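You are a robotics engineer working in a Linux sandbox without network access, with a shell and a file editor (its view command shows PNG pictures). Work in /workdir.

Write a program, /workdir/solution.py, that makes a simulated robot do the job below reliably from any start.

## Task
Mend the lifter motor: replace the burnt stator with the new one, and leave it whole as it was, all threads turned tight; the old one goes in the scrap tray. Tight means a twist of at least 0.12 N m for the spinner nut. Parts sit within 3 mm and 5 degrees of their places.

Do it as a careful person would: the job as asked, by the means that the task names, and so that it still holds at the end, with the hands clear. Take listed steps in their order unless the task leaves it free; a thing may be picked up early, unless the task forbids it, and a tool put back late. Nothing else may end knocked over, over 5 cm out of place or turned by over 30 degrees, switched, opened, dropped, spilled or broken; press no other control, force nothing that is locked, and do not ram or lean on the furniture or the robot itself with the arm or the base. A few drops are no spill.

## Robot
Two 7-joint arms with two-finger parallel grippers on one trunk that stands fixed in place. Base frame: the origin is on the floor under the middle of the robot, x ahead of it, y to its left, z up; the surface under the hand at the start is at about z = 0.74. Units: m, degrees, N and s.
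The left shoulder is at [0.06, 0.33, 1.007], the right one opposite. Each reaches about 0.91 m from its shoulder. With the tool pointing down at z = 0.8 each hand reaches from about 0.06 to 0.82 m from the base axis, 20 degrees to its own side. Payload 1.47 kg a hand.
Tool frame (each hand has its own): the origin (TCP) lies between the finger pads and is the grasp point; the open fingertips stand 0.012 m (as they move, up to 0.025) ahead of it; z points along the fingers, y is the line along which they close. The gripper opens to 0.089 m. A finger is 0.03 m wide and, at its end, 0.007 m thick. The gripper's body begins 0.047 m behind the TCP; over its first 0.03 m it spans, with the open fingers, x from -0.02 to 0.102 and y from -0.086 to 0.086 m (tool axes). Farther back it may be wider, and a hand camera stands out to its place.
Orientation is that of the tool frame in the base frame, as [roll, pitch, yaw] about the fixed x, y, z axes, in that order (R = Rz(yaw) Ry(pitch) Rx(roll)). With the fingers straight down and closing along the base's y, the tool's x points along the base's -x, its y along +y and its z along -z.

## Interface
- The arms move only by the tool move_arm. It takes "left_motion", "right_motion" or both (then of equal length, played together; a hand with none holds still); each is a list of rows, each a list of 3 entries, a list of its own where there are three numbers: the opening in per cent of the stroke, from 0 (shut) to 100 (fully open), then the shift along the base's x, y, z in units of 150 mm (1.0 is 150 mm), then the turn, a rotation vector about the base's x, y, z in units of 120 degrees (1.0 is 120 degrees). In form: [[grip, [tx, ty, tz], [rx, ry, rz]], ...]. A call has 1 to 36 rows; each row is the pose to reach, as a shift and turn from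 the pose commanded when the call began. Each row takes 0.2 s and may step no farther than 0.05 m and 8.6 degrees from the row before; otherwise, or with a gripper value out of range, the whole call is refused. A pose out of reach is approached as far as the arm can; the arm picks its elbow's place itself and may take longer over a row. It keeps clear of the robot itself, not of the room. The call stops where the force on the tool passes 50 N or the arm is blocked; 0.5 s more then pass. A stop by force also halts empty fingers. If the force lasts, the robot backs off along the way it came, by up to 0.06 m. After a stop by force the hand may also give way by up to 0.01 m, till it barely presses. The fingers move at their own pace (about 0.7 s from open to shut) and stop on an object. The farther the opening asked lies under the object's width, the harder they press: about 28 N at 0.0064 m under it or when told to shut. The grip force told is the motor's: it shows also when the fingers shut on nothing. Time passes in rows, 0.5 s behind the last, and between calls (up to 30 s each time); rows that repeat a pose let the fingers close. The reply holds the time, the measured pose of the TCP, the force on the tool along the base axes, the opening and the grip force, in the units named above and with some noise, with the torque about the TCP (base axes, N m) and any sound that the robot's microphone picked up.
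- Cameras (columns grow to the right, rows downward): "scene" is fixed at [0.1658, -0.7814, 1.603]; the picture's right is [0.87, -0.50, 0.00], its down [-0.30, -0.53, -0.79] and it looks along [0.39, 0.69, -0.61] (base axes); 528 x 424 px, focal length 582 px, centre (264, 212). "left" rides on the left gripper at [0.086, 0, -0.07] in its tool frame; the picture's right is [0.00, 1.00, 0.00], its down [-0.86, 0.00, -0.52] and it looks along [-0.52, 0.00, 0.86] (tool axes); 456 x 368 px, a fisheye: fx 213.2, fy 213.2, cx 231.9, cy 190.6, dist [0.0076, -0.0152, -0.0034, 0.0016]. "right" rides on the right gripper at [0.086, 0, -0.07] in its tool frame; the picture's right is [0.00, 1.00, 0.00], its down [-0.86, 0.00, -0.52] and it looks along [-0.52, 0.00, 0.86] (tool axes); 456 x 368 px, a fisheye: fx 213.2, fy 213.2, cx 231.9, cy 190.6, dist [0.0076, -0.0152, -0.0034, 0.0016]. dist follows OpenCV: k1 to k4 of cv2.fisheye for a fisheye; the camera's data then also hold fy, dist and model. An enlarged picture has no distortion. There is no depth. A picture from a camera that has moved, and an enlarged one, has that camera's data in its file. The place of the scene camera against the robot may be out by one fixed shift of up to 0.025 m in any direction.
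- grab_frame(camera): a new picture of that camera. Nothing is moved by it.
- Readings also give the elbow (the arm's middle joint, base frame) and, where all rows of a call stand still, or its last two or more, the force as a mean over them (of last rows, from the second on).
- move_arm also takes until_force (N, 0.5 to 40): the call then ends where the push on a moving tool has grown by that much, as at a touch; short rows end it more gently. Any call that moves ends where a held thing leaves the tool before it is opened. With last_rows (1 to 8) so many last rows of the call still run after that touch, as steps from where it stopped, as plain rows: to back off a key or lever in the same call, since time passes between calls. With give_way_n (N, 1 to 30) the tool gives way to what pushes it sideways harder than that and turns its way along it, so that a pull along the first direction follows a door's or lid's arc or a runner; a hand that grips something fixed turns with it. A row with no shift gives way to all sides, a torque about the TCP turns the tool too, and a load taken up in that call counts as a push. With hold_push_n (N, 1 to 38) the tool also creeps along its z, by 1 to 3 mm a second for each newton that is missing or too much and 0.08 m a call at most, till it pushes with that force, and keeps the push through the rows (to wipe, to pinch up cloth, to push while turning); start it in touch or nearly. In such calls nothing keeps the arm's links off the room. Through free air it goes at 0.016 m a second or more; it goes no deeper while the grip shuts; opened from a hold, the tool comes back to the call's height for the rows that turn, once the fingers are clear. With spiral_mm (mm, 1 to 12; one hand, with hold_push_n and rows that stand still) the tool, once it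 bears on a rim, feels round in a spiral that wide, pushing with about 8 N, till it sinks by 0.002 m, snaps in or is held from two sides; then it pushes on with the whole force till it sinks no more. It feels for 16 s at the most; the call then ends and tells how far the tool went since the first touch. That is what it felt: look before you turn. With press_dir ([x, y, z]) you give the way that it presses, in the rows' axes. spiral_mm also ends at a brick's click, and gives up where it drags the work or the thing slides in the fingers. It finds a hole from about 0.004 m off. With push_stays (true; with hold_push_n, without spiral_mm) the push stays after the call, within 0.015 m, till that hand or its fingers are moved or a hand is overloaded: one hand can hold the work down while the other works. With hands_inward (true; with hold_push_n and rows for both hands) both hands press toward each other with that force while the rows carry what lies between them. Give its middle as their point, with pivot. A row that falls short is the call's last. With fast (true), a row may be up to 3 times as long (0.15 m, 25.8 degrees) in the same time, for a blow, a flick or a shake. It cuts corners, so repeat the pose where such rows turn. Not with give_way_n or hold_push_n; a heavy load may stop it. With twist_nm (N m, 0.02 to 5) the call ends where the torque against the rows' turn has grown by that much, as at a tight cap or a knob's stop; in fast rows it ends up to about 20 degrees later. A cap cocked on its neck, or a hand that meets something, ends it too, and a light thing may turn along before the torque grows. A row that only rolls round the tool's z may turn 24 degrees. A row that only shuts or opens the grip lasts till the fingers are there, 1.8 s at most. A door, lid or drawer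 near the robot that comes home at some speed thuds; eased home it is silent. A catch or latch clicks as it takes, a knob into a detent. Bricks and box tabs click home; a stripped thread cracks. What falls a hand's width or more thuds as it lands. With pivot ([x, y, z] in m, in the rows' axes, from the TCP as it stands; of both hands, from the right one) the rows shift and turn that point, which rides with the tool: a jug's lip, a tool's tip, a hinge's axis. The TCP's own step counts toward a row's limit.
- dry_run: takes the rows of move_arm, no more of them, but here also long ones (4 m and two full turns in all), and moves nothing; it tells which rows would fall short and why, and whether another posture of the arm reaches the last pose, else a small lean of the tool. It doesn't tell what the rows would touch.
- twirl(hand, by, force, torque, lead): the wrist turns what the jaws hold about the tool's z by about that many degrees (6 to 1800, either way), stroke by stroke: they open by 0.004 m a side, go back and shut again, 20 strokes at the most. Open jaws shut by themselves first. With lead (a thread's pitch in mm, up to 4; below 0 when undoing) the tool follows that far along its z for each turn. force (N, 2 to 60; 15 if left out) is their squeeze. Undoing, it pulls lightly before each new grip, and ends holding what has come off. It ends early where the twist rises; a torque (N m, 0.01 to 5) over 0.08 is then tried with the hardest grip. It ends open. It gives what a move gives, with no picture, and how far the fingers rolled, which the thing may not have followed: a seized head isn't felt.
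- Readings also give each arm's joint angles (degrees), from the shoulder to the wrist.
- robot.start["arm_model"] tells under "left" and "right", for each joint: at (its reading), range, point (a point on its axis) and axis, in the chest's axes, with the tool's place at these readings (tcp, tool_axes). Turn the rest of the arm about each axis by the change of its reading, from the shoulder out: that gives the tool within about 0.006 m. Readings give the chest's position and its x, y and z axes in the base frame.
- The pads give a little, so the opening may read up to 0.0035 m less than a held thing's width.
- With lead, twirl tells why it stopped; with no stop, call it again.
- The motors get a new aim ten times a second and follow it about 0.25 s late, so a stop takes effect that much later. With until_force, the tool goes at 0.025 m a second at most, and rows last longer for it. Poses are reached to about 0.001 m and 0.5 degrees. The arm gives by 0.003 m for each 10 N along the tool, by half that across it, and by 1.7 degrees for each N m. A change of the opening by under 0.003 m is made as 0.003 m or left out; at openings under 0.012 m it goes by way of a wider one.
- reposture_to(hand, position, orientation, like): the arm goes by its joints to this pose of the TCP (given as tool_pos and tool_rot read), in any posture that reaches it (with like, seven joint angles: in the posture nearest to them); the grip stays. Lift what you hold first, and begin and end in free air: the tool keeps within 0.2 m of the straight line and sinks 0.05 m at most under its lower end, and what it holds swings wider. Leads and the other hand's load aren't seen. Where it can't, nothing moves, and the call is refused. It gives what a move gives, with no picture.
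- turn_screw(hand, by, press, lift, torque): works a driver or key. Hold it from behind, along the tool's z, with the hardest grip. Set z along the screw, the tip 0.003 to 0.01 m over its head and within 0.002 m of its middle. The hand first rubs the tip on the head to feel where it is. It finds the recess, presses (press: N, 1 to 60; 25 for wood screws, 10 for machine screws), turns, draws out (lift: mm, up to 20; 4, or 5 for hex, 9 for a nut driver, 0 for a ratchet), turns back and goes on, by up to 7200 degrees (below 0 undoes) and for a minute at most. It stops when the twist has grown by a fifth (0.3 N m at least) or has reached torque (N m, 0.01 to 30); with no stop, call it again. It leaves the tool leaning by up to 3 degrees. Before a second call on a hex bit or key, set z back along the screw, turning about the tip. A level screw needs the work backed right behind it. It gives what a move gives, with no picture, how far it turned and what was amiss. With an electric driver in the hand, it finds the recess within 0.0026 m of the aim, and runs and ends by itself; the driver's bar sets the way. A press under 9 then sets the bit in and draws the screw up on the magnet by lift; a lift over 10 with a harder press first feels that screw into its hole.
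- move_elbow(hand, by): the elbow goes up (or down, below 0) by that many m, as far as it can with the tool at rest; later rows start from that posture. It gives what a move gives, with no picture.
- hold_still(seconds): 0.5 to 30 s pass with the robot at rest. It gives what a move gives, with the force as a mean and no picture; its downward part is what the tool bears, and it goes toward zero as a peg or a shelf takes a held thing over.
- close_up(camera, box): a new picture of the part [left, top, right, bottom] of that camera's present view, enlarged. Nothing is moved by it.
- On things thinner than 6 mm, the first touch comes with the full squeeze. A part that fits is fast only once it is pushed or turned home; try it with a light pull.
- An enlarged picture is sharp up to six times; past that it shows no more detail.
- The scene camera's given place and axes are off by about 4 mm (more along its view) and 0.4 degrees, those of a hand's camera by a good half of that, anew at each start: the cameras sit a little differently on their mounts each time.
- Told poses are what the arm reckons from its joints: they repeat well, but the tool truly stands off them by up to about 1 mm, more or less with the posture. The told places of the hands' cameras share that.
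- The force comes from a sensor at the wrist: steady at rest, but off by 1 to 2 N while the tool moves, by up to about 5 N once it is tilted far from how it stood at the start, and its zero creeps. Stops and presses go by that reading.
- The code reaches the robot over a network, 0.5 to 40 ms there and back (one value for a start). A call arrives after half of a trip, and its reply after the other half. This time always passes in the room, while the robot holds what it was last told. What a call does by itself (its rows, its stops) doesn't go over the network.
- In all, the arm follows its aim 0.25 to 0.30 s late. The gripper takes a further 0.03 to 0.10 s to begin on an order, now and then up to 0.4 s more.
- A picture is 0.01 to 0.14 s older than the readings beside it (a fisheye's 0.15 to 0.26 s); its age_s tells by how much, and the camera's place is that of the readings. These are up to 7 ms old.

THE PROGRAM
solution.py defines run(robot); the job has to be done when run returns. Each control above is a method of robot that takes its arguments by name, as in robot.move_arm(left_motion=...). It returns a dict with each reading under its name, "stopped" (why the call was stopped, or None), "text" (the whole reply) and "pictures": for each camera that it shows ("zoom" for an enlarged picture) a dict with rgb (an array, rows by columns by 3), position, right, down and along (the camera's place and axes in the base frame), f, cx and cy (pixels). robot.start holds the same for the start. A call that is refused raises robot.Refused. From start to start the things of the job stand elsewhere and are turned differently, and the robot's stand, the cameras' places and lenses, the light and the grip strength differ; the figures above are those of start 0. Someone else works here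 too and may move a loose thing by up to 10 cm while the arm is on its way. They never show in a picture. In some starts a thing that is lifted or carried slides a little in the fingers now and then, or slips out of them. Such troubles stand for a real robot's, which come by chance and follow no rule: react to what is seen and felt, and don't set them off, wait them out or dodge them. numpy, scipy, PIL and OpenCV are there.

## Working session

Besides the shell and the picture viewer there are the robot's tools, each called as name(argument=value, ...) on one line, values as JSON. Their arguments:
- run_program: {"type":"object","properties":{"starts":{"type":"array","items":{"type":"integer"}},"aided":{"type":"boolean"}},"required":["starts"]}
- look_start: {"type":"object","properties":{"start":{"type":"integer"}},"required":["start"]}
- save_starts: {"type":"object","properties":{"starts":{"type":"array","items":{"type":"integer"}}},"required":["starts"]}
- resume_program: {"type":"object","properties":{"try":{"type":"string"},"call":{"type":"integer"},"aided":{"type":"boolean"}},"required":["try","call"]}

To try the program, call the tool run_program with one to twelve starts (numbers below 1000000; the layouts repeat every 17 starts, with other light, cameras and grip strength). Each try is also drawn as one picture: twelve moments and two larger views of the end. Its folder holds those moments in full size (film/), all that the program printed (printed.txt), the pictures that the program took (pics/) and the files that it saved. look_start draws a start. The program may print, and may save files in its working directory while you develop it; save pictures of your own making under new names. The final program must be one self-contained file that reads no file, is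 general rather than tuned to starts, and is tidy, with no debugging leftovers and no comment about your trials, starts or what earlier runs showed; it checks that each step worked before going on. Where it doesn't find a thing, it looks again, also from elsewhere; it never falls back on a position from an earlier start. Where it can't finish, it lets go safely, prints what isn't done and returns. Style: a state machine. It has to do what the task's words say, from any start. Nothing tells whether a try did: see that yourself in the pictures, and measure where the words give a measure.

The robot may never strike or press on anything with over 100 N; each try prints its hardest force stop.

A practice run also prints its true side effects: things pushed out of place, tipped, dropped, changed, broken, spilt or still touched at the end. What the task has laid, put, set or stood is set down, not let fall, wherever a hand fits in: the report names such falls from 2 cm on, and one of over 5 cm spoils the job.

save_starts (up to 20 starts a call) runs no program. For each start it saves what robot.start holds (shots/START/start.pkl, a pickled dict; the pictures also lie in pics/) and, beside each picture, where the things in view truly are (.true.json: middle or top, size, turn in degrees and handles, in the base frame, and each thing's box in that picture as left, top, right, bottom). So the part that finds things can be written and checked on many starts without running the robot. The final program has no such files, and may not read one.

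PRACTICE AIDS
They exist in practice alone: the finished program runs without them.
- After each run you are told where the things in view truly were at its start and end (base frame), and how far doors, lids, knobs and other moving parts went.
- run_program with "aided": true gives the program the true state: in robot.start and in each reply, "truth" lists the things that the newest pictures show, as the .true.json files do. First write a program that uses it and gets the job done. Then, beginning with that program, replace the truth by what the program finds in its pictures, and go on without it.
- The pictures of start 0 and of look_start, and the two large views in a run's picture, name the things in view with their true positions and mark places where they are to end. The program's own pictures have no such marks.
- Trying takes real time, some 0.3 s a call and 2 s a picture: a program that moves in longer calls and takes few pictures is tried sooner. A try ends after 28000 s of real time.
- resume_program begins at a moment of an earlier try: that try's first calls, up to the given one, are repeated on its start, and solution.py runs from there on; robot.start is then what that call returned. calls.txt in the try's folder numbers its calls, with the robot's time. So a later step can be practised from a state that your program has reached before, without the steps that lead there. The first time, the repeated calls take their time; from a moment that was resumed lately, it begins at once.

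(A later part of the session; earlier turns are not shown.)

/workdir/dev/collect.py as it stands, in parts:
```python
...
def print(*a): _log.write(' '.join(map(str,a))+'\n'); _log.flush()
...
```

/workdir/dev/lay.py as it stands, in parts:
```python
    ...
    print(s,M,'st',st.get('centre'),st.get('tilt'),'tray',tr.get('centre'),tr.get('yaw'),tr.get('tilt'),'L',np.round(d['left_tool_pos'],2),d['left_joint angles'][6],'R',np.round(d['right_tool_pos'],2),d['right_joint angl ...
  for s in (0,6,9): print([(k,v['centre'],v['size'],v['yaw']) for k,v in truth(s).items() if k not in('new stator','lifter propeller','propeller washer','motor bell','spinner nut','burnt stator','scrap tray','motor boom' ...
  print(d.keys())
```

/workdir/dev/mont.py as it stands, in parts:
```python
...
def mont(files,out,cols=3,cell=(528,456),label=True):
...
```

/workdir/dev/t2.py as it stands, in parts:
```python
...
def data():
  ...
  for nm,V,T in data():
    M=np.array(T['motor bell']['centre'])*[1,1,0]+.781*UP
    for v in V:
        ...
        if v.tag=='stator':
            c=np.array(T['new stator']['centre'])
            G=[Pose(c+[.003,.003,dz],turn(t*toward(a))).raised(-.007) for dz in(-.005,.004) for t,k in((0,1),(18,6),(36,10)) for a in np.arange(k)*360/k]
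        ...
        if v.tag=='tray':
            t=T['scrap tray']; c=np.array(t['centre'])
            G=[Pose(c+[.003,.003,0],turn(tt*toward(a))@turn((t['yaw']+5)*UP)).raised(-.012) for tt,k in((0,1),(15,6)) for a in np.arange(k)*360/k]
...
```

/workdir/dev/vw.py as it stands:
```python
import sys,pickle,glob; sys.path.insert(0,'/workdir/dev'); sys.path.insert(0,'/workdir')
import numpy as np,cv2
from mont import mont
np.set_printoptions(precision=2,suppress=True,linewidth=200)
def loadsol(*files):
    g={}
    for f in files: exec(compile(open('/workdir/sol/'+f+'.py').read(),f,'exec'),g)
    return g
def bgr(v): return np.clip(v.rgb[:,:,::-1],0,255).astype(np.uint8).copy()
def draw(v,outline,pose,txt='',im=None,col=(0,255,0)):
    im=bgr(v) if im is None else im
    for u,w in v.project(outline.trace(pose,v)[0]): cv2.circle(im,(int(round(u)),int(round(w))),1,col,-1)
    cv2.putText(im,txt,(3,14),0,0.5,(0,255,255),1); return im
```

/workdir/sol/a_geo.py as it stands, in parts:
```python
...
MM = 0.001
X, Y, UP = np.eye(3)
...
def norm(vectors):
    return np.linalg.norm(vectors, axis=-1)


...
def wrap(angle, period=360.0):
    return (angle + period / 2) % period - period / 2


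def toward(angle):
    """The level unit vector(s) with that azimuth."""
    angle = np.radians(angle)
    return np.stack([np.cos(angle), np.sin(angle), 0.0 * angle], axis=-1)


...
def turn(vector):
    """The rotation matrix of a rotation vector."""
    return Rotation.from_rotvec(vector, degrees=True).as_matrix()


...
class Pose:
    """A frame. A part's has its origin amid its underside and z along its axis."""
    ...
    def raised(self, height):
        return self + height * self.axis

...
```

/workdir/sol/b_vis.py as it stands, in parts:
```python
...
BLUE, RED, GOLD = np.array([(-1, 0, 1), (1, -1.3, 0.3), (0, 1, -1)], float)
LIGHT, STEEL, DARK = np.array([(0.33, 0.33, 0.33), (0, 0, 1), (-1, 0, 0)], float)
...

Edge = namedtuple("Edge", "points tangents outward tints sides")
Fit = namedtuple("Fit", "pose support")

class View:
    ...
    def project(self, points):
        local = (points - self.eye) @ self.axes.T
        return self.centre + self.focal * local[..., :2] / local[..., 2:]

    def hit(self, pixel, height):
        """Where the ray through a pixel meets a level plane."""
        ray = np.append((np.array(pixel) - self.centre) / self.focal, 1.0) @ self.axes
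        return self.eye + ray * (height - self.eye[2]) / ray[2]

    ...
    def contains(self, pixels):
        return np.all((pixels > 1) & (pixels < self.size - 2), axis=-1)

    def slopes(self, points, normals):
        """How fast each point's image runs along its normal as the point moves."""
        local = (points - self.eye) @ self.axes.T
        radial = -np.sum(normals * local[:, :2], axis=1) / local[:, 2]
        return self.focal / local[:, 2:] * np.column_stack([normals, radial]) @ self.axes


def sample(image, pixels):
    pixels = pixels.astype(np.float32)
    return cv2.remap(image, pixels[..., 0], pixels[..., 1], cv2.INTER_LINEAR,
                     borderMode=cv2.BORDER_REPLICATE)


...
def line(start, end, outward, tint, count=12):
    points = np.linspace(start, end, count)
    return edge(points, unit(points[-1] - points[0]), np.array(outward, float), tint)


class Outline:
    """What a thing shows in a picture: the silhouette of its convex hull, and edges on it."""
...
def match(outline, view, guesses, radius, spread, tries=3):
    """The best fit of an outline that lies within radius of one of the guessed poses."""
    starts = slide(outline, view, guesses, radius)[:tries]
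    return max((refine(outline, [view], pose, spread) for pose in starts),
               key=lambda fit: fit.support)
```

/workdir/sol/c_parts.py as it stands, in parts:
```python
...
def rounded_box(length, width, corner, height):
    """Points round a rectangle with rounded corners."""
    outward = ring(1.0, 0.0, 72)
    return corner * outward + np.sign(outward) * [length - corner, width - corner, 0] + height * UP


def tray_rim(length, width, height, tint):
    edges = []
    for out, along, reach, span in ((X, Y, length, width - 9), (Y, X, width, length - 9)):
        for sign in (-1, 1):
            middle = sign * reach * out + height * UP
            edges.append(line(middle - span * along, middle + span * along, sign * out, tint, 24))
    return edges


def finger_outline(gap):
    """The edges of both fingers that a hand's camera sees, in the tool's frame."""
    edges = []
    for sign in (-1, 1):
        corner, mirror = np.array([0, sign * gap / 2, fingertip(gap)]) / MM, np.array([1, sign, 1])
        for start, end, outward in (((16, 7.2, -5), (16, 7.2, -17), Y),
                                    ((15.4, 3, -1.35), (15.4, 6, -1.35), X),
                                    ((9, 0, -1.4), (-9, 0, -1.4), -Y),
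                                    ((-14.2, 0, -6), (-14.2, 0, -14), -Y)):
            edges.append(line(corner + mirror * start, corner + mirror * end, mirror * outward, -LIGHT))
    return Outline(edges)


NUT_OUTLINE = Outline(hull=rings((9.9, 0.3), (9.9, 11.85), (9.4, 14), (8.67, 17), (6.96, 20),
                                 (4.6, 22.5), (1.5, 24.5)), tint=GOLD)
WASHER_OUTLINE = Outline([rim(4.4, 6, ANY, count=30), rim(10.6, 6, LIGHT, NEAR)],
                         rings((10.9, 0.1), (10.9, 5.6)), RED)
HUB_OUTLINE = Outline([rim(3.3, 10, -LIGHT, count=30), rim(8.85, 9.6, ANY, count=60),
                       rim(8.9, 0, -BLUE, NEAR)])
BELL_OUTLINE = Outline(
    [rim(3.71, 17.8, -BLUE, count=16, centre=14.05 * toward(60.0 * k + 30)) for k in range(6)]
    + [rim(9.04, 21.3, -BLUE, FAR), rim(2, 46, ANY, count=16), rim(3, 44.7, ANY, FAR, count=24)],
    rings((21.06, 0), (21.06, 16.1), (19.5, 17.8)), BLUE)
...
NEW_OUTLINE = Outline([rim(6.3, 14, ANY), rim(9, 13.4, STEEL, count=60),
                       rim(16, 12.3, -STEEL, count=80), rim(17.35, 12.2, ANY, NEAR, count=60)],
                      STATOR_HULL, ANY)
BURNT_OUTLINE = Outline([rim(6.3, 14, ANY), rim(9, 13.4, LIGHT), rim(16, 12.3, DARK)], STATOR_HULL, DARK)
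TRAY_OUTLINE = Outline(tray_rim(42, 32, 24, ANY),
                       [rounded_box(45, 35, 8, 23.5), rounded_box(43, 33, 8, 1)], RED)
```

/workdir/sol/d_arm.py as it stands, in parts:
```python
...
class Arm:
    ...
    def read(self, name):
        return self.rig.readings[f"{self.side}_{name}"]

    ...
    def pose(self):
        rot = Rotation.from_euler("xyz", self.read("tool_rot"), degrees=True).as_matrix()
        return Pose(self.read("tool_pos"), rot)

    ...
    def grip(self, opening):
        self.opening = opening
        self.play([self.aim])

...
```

View /workdir/m.png

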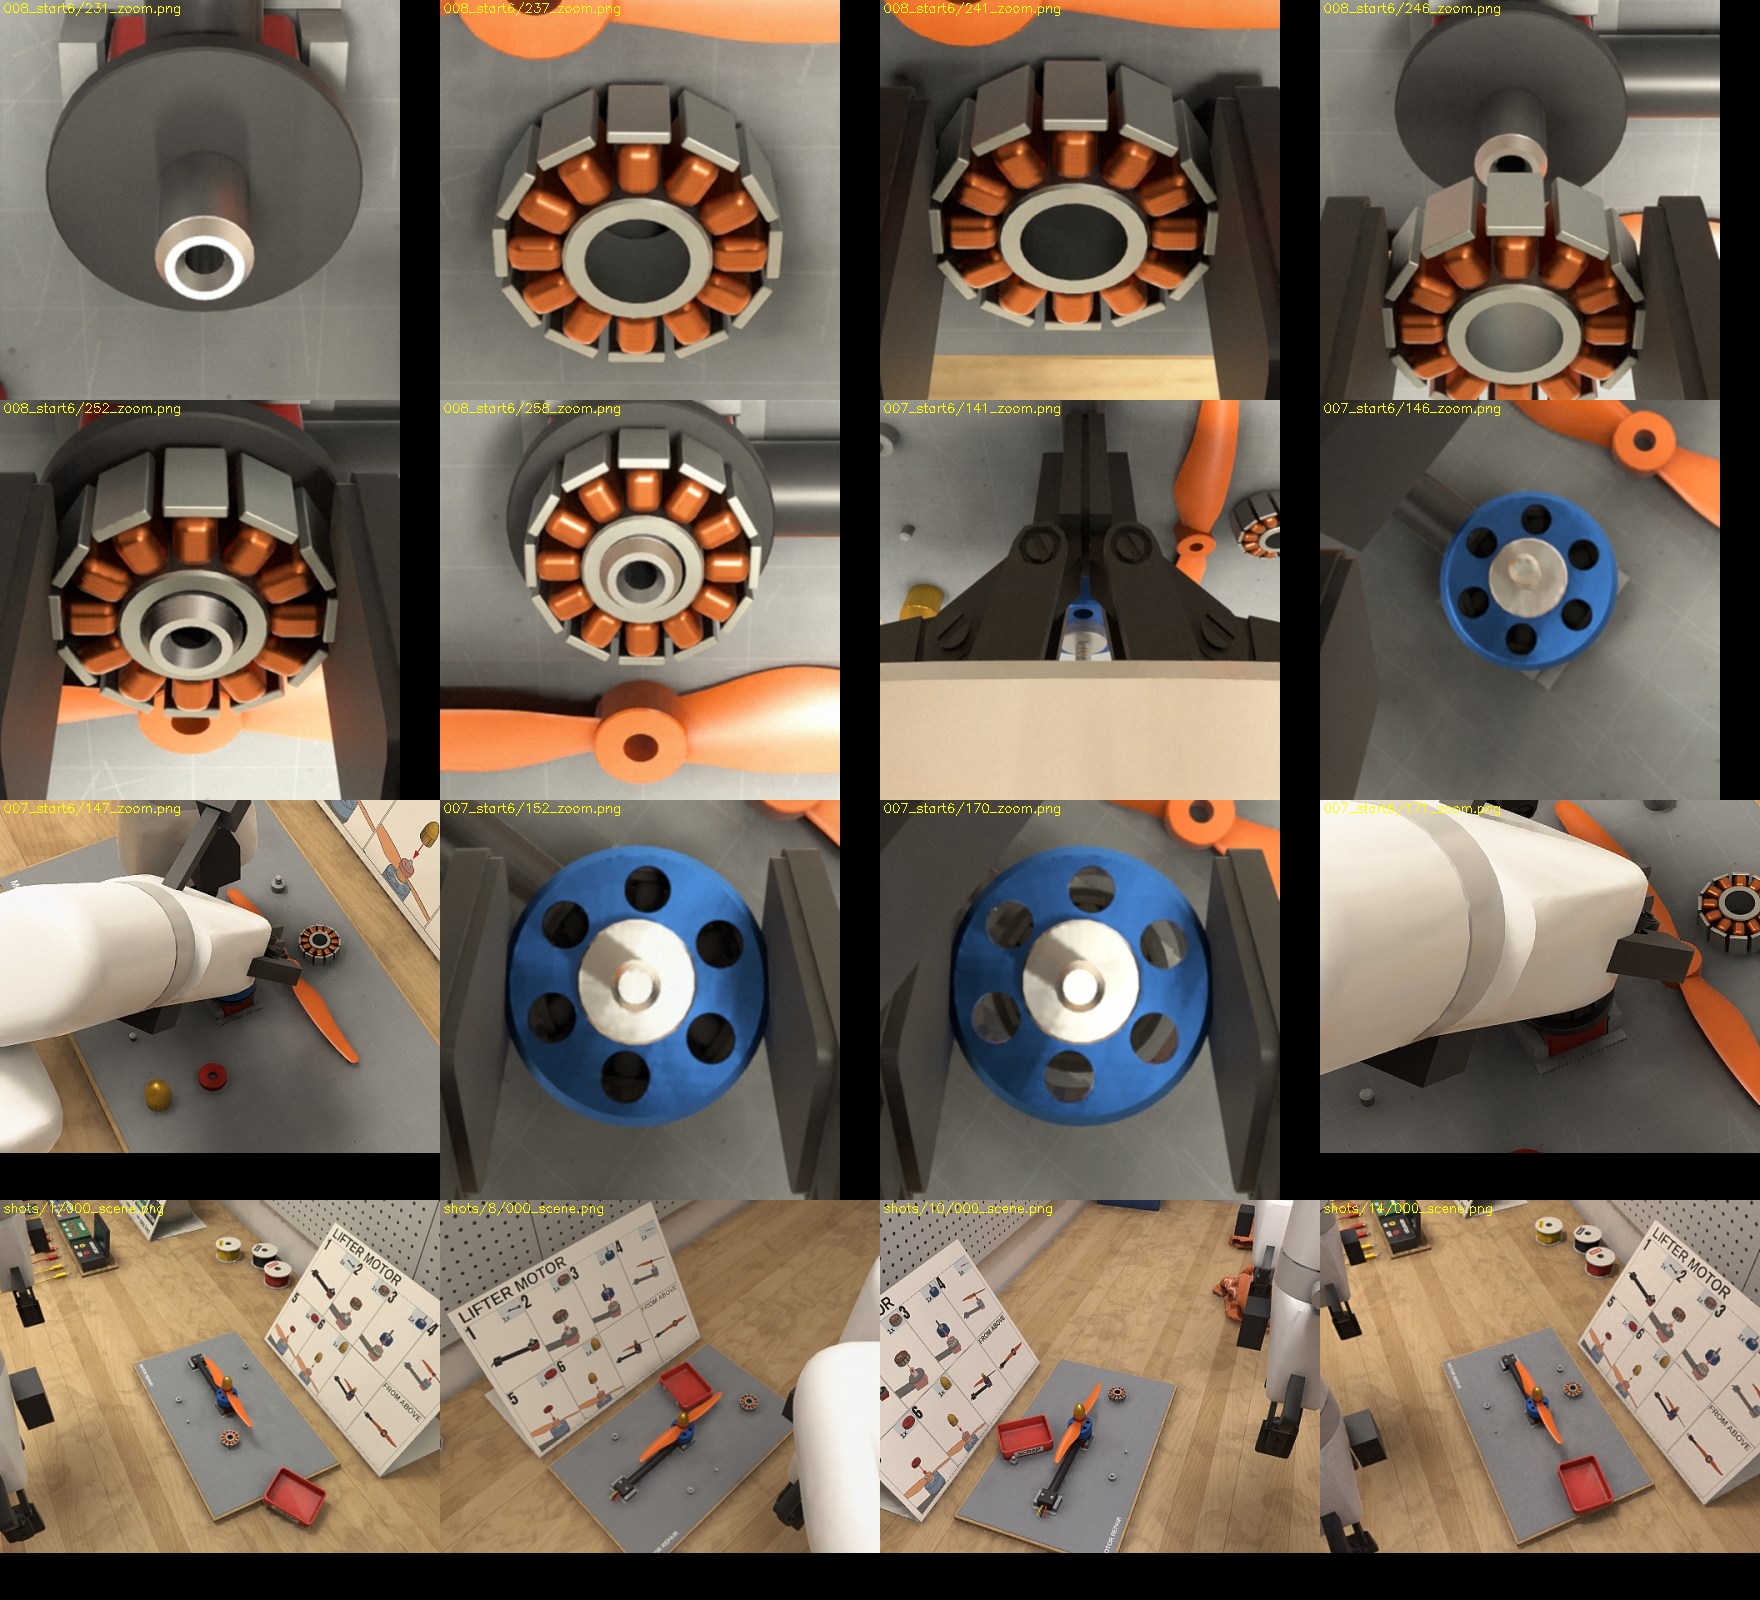

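```bash
cd /workdir; python - <<'E'
s=open('sol/b_vis.py').read()
s=s.replace('''Edge = namedtuple("Edge", "points tangents outward tints sides")
''','''Colour = namedtuple("Colour", "hue spread saturation brightness")
Edge = namedtuple("Edge", "points tangents outward tints sides")
''')
s=s.replace('''    def slopes(self''','''    def shows(self, colour, points):
        """Whether the picture has that colour at each of a grid of points."""
        pixels = self.project(points)
        hue, saturation, value = cv2.split(cv2.cvtColor(sample(self.rgb, pixels), cv2.COLOR_RGB2HSV))
        return ((np.abs(wrap(hue - colour.hue)) <= colour.spread) & (saturation >= colour.saturation)
                & (value <= colour.brightness) & self.contains(pixels))

    def slopes(self''')
s+='''

def patches(view, part, level):
    """Rough poses of the patches of a part's colour on a level plane, the likeliest first."""
    cell = 1.5 * MM
    columns, rows = np.meshgrid(np.arange(400), np.arange(400))
    corner = view.hit(view.centre, level) - 200 * cell * (X + Y)
    mask = view.shows(part.colour, corner + cell * np.dstack([columns, rows, 0 * rows]))

    def morph(image, operation, size):
        disc = cv2.getStructuringElement(cv2.MORPH_ELLIPSE, (int(size / cell) | 1,) * 2)
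        return cv2.morphologyEx(image.astype(np.uint8), operation, disc)

    too_wide = morph(morph(mask, cv2.MORPH_OPEN, part.patch), cv2.MORPH_DILATE, 12 * MM)
    mask = morph(mask & (too_wide == 0), cv2.MORPH_CLOSE, 16 * MM)
    found = []
    for contour in cv2.findContours(mask, cv2.RETR_EXTERNAL, cv2.CHAIN_APPROX_SIMPLE)[0]:
        middle, size, angle = cv2.minAreaRect(contour)
        misfit = norm(np.log((np.sort(size) + 1) * cell / [part.width, part.length]))
        yaw = angle if size[0] > size[1] else angle + 90.0
        found.append((misfit, Pose(corner + cell * np.append(middle, 0.0), turn(yaw * UP))))
    return [pose for misfit, pose in sorted(found, key=lambda pair: pair[0]) if misfit < 1.4]


def bearing(view, colour, centre, radii, period):
    """The azimuth in which a colour runs out from centre."""
    angles = np.arange(360.0)
    rays = centre + np.linspace(*radii, 30)[:, None, None] * toward(angles)
    cover = view.shows(colour, rays).reshape(-1, period).mean(axis=0)
    offsets = wrap(angles[:period] - angles[:period, None], period)
    peak = np.argmax(np.exp(-(offsets / 6.0) ** 2) @ cover)
    weights = cover * (np.abs(offsets[peak]) < period / 12 + 5)
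    return angles[peak] + weights @ offsets[peak] / (weights.sum() + 1e-9)
'''
open('sol/b_vis.py','w').write(s)
E
cat >> sol/c_parts.py <<'E'

# patch: no patch of the part's colour is so wide. period: of its looks about its axis, 0 if round.
# seat: its underside over the stator's. depth: the fingertips over its underside in a grip.
Part = namedtuple("Part", "name outline colour patch length width height period seat depth")
NUT = Part("spinner nut", NUT_OUTLINE, Colour(38, 9, 0.62, 999), 0.04,
           0.0198, 0.0198, 0.025, 0, 0.041, 0.003)
WASHER = Part("washer", WASHER_OUTLINE, Colour(2, 11, 0.55, 999), 0.035,
              0.022, 0.022, 0.006, 0, 0.035, 0.001)
PROPELLER = Part("propeller", HUB_OUTLINE, Colour(21, 7, 0.52, 999), 0.035,
                 0.2, 0.018, 0.010, 180, 0.025, 0.002)
BELL = Part("bell", BELL_OUTLINE, Colour(214, 16, 0.35, 999), 0.06,
            0.042, 0.042, 0.046, 60, 0.003, 0.005)
BURNT = Part("burnt stator", BURNT_OUTLINE, Colour(0, 180, 0.0, 70), 0.05,
             0.0346, 0.0346, 0.014, 30, 0.0, 0.003)
NEW = Part("new stator", NEW_OUTLINE, Colour(12, 18, 0.52, 999), 0.008,
           0.0346, 0.0346, 0.014, 30, 0.0, 0.003)
TRAY = Part("scrap tray", TRAY_OUTLINE, Colour(2, 11, 0.55, 999), 0.11,
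            0.09, 0.07, 0.024, 180, None, None)
E
cat > dev/t3.py <<'E'
from t2 import *
import time
ims=[]
for nm,V,T in data():
    M=np.array(T['motor bell']['centre'])*[1,1,0]
    for v in V:
        if v.tag=='wide':
            s=nm[4:].ljust(8); t=time.time()
            for part,key,z in((BELL,'motor bell',.79),(TRAY,'scrap tray',.765),(NEW,'new stator',.765),(PROPELLER,'lifter propeller',.808),(NUT,'spinner nut',.83)):
                P=patches(v,part,z); c=np.array(T[key]['centre']); d=[norm((p.pos-c)[:2])/MM for p in P]
                k=int(np.argmin(d)) if d else -1
                s+=' %s %d/%d %.0f'%(part.name[-5:],k,len(P),d[k] if d else -1)+(' y%.0f'%wrap(P[k].yaw-T[key]['yaw'],180) if part.period==180 and d else '')+' |'
            print(s,'%.2f'%(time.time()-t))
    print('   ',[(v.tag,round(bearing(v,PROPELLER.colour,M+.808*UP,(.03,.09),180),1),round(bearing(v,BURNT.colour,M+.768*UP,(.03,.14),360),1)) for v in V if v.tag in('wide','prop')])
E
cd dev; python t3.py
```

```text
start4   bell 0/1 14 |  tray 0/1 6 y-0 | tator -1/0 -1 | eller 0/2 44 y0 | r nut 0/2 2 | 0.11
start4   bell 0/1 13 |  tray 0/1 4 y0 | tator 0/2 1 | eller 0/2 3 y1 | r nut 0/2 2 | 0.10
    [('wide', np.float64(89.9), np.float64(96.9)), ('prop', np.float64(89.9), np.float64(95.2)), ('wide', np.float64(92.7), np.float64(100.5)), ('prop', np.float64(89.0), np.float64(306.7))]
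start0   bell 0/1 11 |  tray 0/1 8 y0 | tator 0/1 5 | eller 0/2 44 y0 | r nut 0/3 4 | 0.08
start0   bell 0/1 11 |  tray 0/1 6 y1 | tator 0/2 4 | eller 0/1 2 y0 | r nut 0/2 2 | 0.08
    [('wide', np.float64(90.0), np.float64(93.7)), ('prop', np.float64(89.6), np.float64(95.6)), ('wide', np.float64(91.6), np.float64(99.8)), ('prop', np.float64(88.7), np.float64(297.7))]
start1   bell 0/1 13 |  tray 0/1 3 y-2 | tator 0/2 2 | eller 0/1 2 y1 | r nut 0/1 3 | 0.09
start1   bell 0/1 14 |  tray 0/1 2 y-1 | tator 0/1 6 | eller 0/1 4 y0 | r nut 0/2 3 | 0.09
    [('wide', np.float64(89.3), np.float64(94.6)), ('prop', np.float64(89.6), np.float64(94.4)), ('wide', np.float64(91.5), np.float64(95.2)), ('prop', np.float64(88.3), np.float64(249.2))]
start11  bell 0/1 11 |  tray 0/1 4 y-0 | tator 0/1 4 | eller 0/2 51 y0 | r nut 0/3 3 | 0.09
start11  bell 0/1 14 |  tray 0/1 2 y-0 | tator 0/1 2 | eller 0/2 27 y4 | r nut 0/2 3 | 0.09
    [('wide', np.float64(94.1), np.float64(125.4)), ('prop', np.float64(92.7), np.float64(123.8)), ('wide', np.float64(90.6), np.float64(95.1)), ('prop', np.float64(88.7), np.float64(331.3))]
start13  bell 0/1 12 |  tray 0/1 4 y-0 | tator -1/0 -1 | eller 0/1 13 y3 | r nut 0/2 1 | 0.10
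start13  bell 0/1 13 |  tray 0/1 4 y-1 | tator 0/1 6 | eller 0/2 31 y4 | r nut 0/2 2 | 0.09
    [('wide', np.float64(93.3), np.float64(93.9)), ('prop', np.float64(92.8), np.float64(94.0)), ('wide', np.float64(92.7), np.float64(103.4)), ('prop', np.float64(88.8), np.float64(306.1))]
start3   bell 0/1 11 |  tray 0/1 13 y2 | tator 0/1 4 | eller 0/1 17 y-8 | r nut 0/2 3 | 0.09
start3   bell 0/1 11 |  tray 0/1 8 y1 | tator -1/0 -1 | eller 0/1 5 y0 | r nut 0/2 2 | 0.09
    [('wide', np.float64(93.5), np.float64(93.2)), ('prop', np.float64(91.7), np.float64(94.0)), ('wide', np.float64(94.2), np.float64(102.1)), ('prop', np.float64(89.4), np.float64(249.4))]
start9   bell 0/1 11 |  tray 0/1 8 y-1 | tator 0/1 6 | eller 0/1 6 y2 | r nut 0/2 4 | 0.09
start9   bell 0/1 11 |  tray 0/1 5 y-1 | tator 0/2 5 | eller 0/2 3 y3 | r nut 0/1 3 | 0.08
    [('wide', np.float64(92.4), np.float64(90.3)), ('prop', np.float64(92.0), np.float64(91.6)), ('wide', np.float64(92.2), np.float64(101.8)), ('prop', np.float64(88.7), np.float64(2.9))]
```

```bash
cd /workdir/dev; cat > t3.py <<'E'
from t2 import *
ims=[]
for nm,V,T in data():
    M=np.array(T['motor bell']['centre'])*[1,1,0]
    W=[v for v in V if v.tag in('wide','prop')]
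    print(nm,np.array([bearing(v,PROPELLER.colour,M+.808*UP,(.075,.097),180) for v in W]),np.array([bearing(v,Colour(21,9,.4,999),M+.808*UP,(.07,.097),180) for v in W]),np.array([bearing(v,Colour(0,180,0,75),M+.778*UP,(.11,.145),360) for v in W]))
    if nm[-2:] in('11','t4'): ims+=[bgr(v) for v in W if v.tag=='prop']
mont(ims,'/workdir/m.png',4,(450,450))
E
python t3.py
```

```text
013_start4 [89.64 89.47 89.63 88.82] [88.78 88.98 88.96 88.77] [ 90.52  90.95 106.4   38.45]
014_start0 [90.51 89.31 89.09 88.66] [89.03 88.85 88.78 88.54] [ 89.35  90.66 105.2  141.38]
014_start1 [88.42 89.09 89.16 86.44] [89.07 88.98 87.98 86.13] [93.32 93.34 92.2  39.99]
014_start11 [90.1  89.11 88.41 88.7 ] [88.71 88.66 89.01 88.77] [127.2  128.51 133.53  39.  ]
014_start13 [89.97 89.67 89.98 88.55] [89.6  89.19 88.97 88.52] [ 92.04  91.99 116.07  37.86]
014_start3 [88.34 87.48 90.58 89.28] [88.28 87.86 89.22 89.14] [ 91.58  92.21 112.99 141.65]
014_start9 [90.71 90.44 89.3  88.64] [89.14 89.09 88.87 88.56] [ 88.88  89.82 111.51 141.03]
```

View /workdir/m.png

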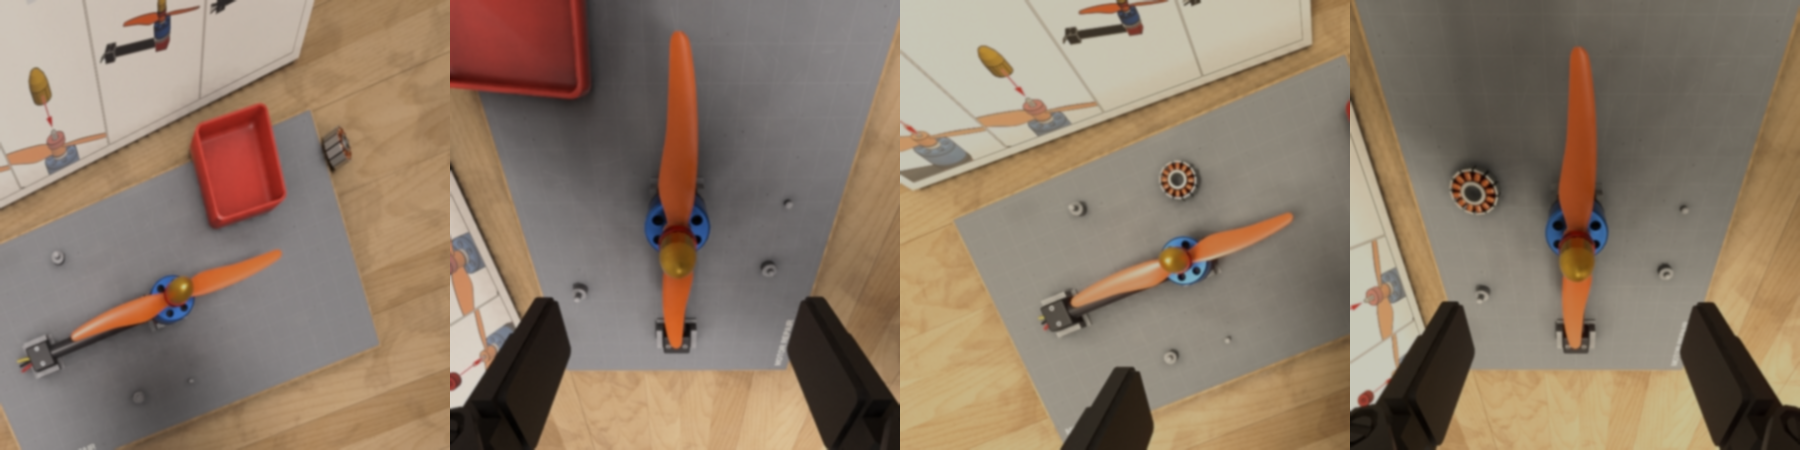

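```bash
cd /workdir/dev; cat > t3.py <<'E'
from t2 import *
ims=[]
def box_rim(length,width,height,tint,corner):
    edges=[]
    for out, along, reach, span in ((X, Y, length, width - corner), (Y, X, width, length - corner)):
        for sign in (-1, 1):
            middle = sign * reach * out + height * UP
            edges.append(line(middle - span * along, middle + span * along, sign * out, tint, 24))
    return edges
B=Outline(box_rim(129,209,-24,BLUE,10))
for nm,V,T in data():
    M=np.array(T['motor bell']['centre'])*[1,1,0]+.778*UP
    s=nm
    for v in V:
        if v.tag=='wide':
            f=match(B,v,[Pose(M+[.003,.002,0],turn(y*UP)) for y in np.arange(-88,90,6)],0.006,np.array([.003,.003,.001,0,0,8]),tries=4)
            s+=' %.1f %.2f %s'%(f.pose.yaw,f.support,(f.pose.pos-M)/MM)
        if v.tag=='tray' and T['scrap tray']['tilt']<2:
            t=T['scrap tray']; P=Pose(np.array(t['centre'])-.012*UP,turn(t['yaw']*UP))
            ims.append(draw(v,Outline(box_rim(45,35,24,RED,6)+box_rim(42,32,24,RED,6)+box_rim(42,32,0,RED,6)),P,nm))
    print(s)
mont(ims[:8],'/workdir/m.png',4,(456,456))
E
python t3.py
```

```text
013_start4 -0.3 0.75 [ 3.53 -1.46 -2.84] 0.1 0.45 [-2.32  4.96 -0.19]
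014_start0 -0.1 0.74 [ 6.51 -1.2  -1.86] 0.1 0.64 [ 2.55 -0.03 -2.37]
014_start1 0.2 0.45 [ 2.84  5.37 -0.19] 0.1 0.45 [-3.87  4.73 -0.49]
014_start11 -0.3 0.42 [-1.33 -5.79 -0.33] -0.3 0.41 [-5.63 -2.04 -0.11]
014_start13 0.1 0.86 [ 1.9   0.68 -3.56] -0.2 0.46 [-2.19  2.46 -0.69]
014_start3 0.1 0.67 [ 2.55 -4.37 -2.9 ] 0.4 0.38 [-1.27  1.41 -0.45]
014_start9 -0.7 0.69 [ 6.21 -2.42 -2.03] -0.1 0.45 [-0.93  1.31 -0.58]
```

View /workdir/m.png

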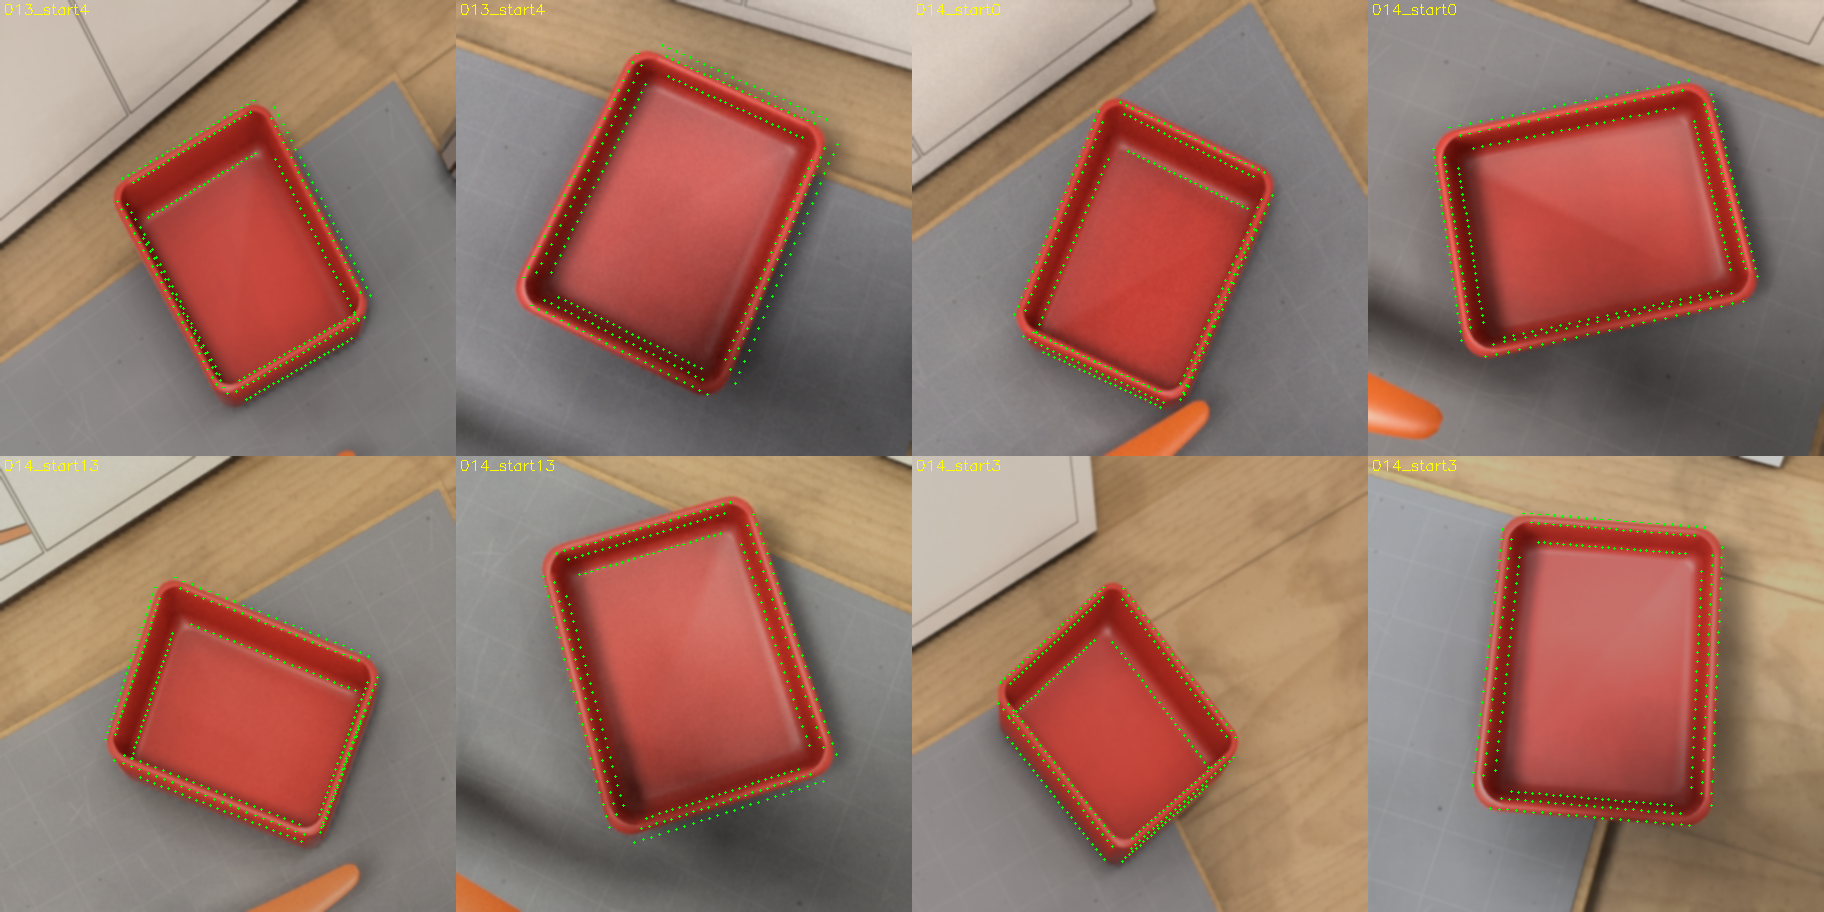

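```bash
cd /workdir; python - <<'E'
s=open('sol/c_parts.py').read()
a=s.index('def tray_rim'); b=s.index('def finger_outline')
s=s[:a]+'''def box_rim(length, width, height, tint):
    """The straight stretches of a level rectangle's edge, given its half sizes."""
    edges = []
    for out, along, reach, span in ((X, Y, length, width - 7), (Y, X, width, length - 7)):
        for sign in (-1, 1):
            middle = sign * reach * out + height * UP
            edges.append(line(middle - span * along, middle + span * along, sign * out, tint, 24))
    return edges


'''+s[b:]
a=s.index('TRAY_OUTLINE ='); b=s.index('\n# patch:')
s=s[:a]+'''TRAY_OUTLINE = Outline(box_rim(42, 32, 23.5, -LIGHT) + box_rim(44.6, 34.6, 23.5, RED),
                       [rounded_box(44.6, 34.6, 7, 23.5), rounded_box(43, 33, 7, 1)], RED)
BOARD_OUTLINE = Outline(box_rim(128, 208, -24, BLUE))
'''+s[b:]
open('sol/c_parts.py','w').write(s)
E
cat > dev/t3.py <<'E'
from t2 import *
for nm,V,T in data():
    t=T['scrap tray']; c=np.array(t['centre'])
    for v in V:
        if v.tag=='tray':
            p=patches(v,TRAY,.768)[0]
            G=[Pose(p.pos,turn(tt*toward(a))@p.rot).raised(-.012) for tt,k in((0,1),(15,6)) for a in np.arange(k)*360/k]
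            f=match(TRAY_OUTLINE,v,G,0.012,np.array([.005,.005,.005,6,6,6]),tries=6)
            print(nm,v.side,'tray',(f.pose.raised(.012).pos-c)/MM,round(f.pose.tilt,1),round(wrap(f.pose.yaw-t['yaw'],180),1),t['tilt'],round(f.support,2),t['size'])
E
cd dev; python t3.py
```

```text
013_start4 left tray [-1.05  2.24  2.23] 0.2 0.2 0 0.97 [0.09, 0.07, 0.024]
013_start4 right tray [-2.06  2.42 -0.3 ] 2.2 0.5 0 0.9 [0.09, 0.07, 0.024]
014_start0 left tray [-1.09 -0.08  5.37] 0.8 0.4 0 0.88 [0.09, 0.07, 0.024]
014_start0 right tray [-0.47 -0.29  0.94] 0.5 0.2 0 0.88 [0.09, 0.07, 0.024]
014_start1 left tray [-0.66  3.52  1.69] 9.6 -0.4 10 0.95 [0.09, 0.07, 0.024]
014_start1 right tray [2.58 2.4  2.37] 9.9 -0.3 10 0.83 [0.09, 0.07, 0.024]
014_start11 left tray [-3.44  4.05  4.15] 16.6 -1.7 19 0.66 [0.09, 0.07, 0.024]
014_start11 right tray [-0.16  0.23  0.91] 18.8 -0.3 19 0.88 [0.09, 0.07, 0.024]
014_start13 left tray [-2.82  0.46  4.61] 0.5 -0.5 0 0.82 [0.09, 0.07, 0.024]
014_start13 right tray [1.57 1.34 3.53] 1.4 -0.3 0 0.86 [0.09, 0.07, 0.024]
014_start3 left tray [-0.63  0.5   3.36] 0.9 0.3 0 0.84 [0.09, 0.07, 0.024]
014_start3 right tray [-0.43  0.01  2.55] 1.8 0.3 0 0.9 [0.09, 0.07, 0.024]
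014_start9 left tray [-0.47 -4.29  4.42] 0.6 -0.4 0 0.92 [0.09, 0.07, 0.024]
014_start9 right tray [0.96 0.15 2.07] 2.0 0.0 0 0.87 [0.09, 0.07, 0.024]
```

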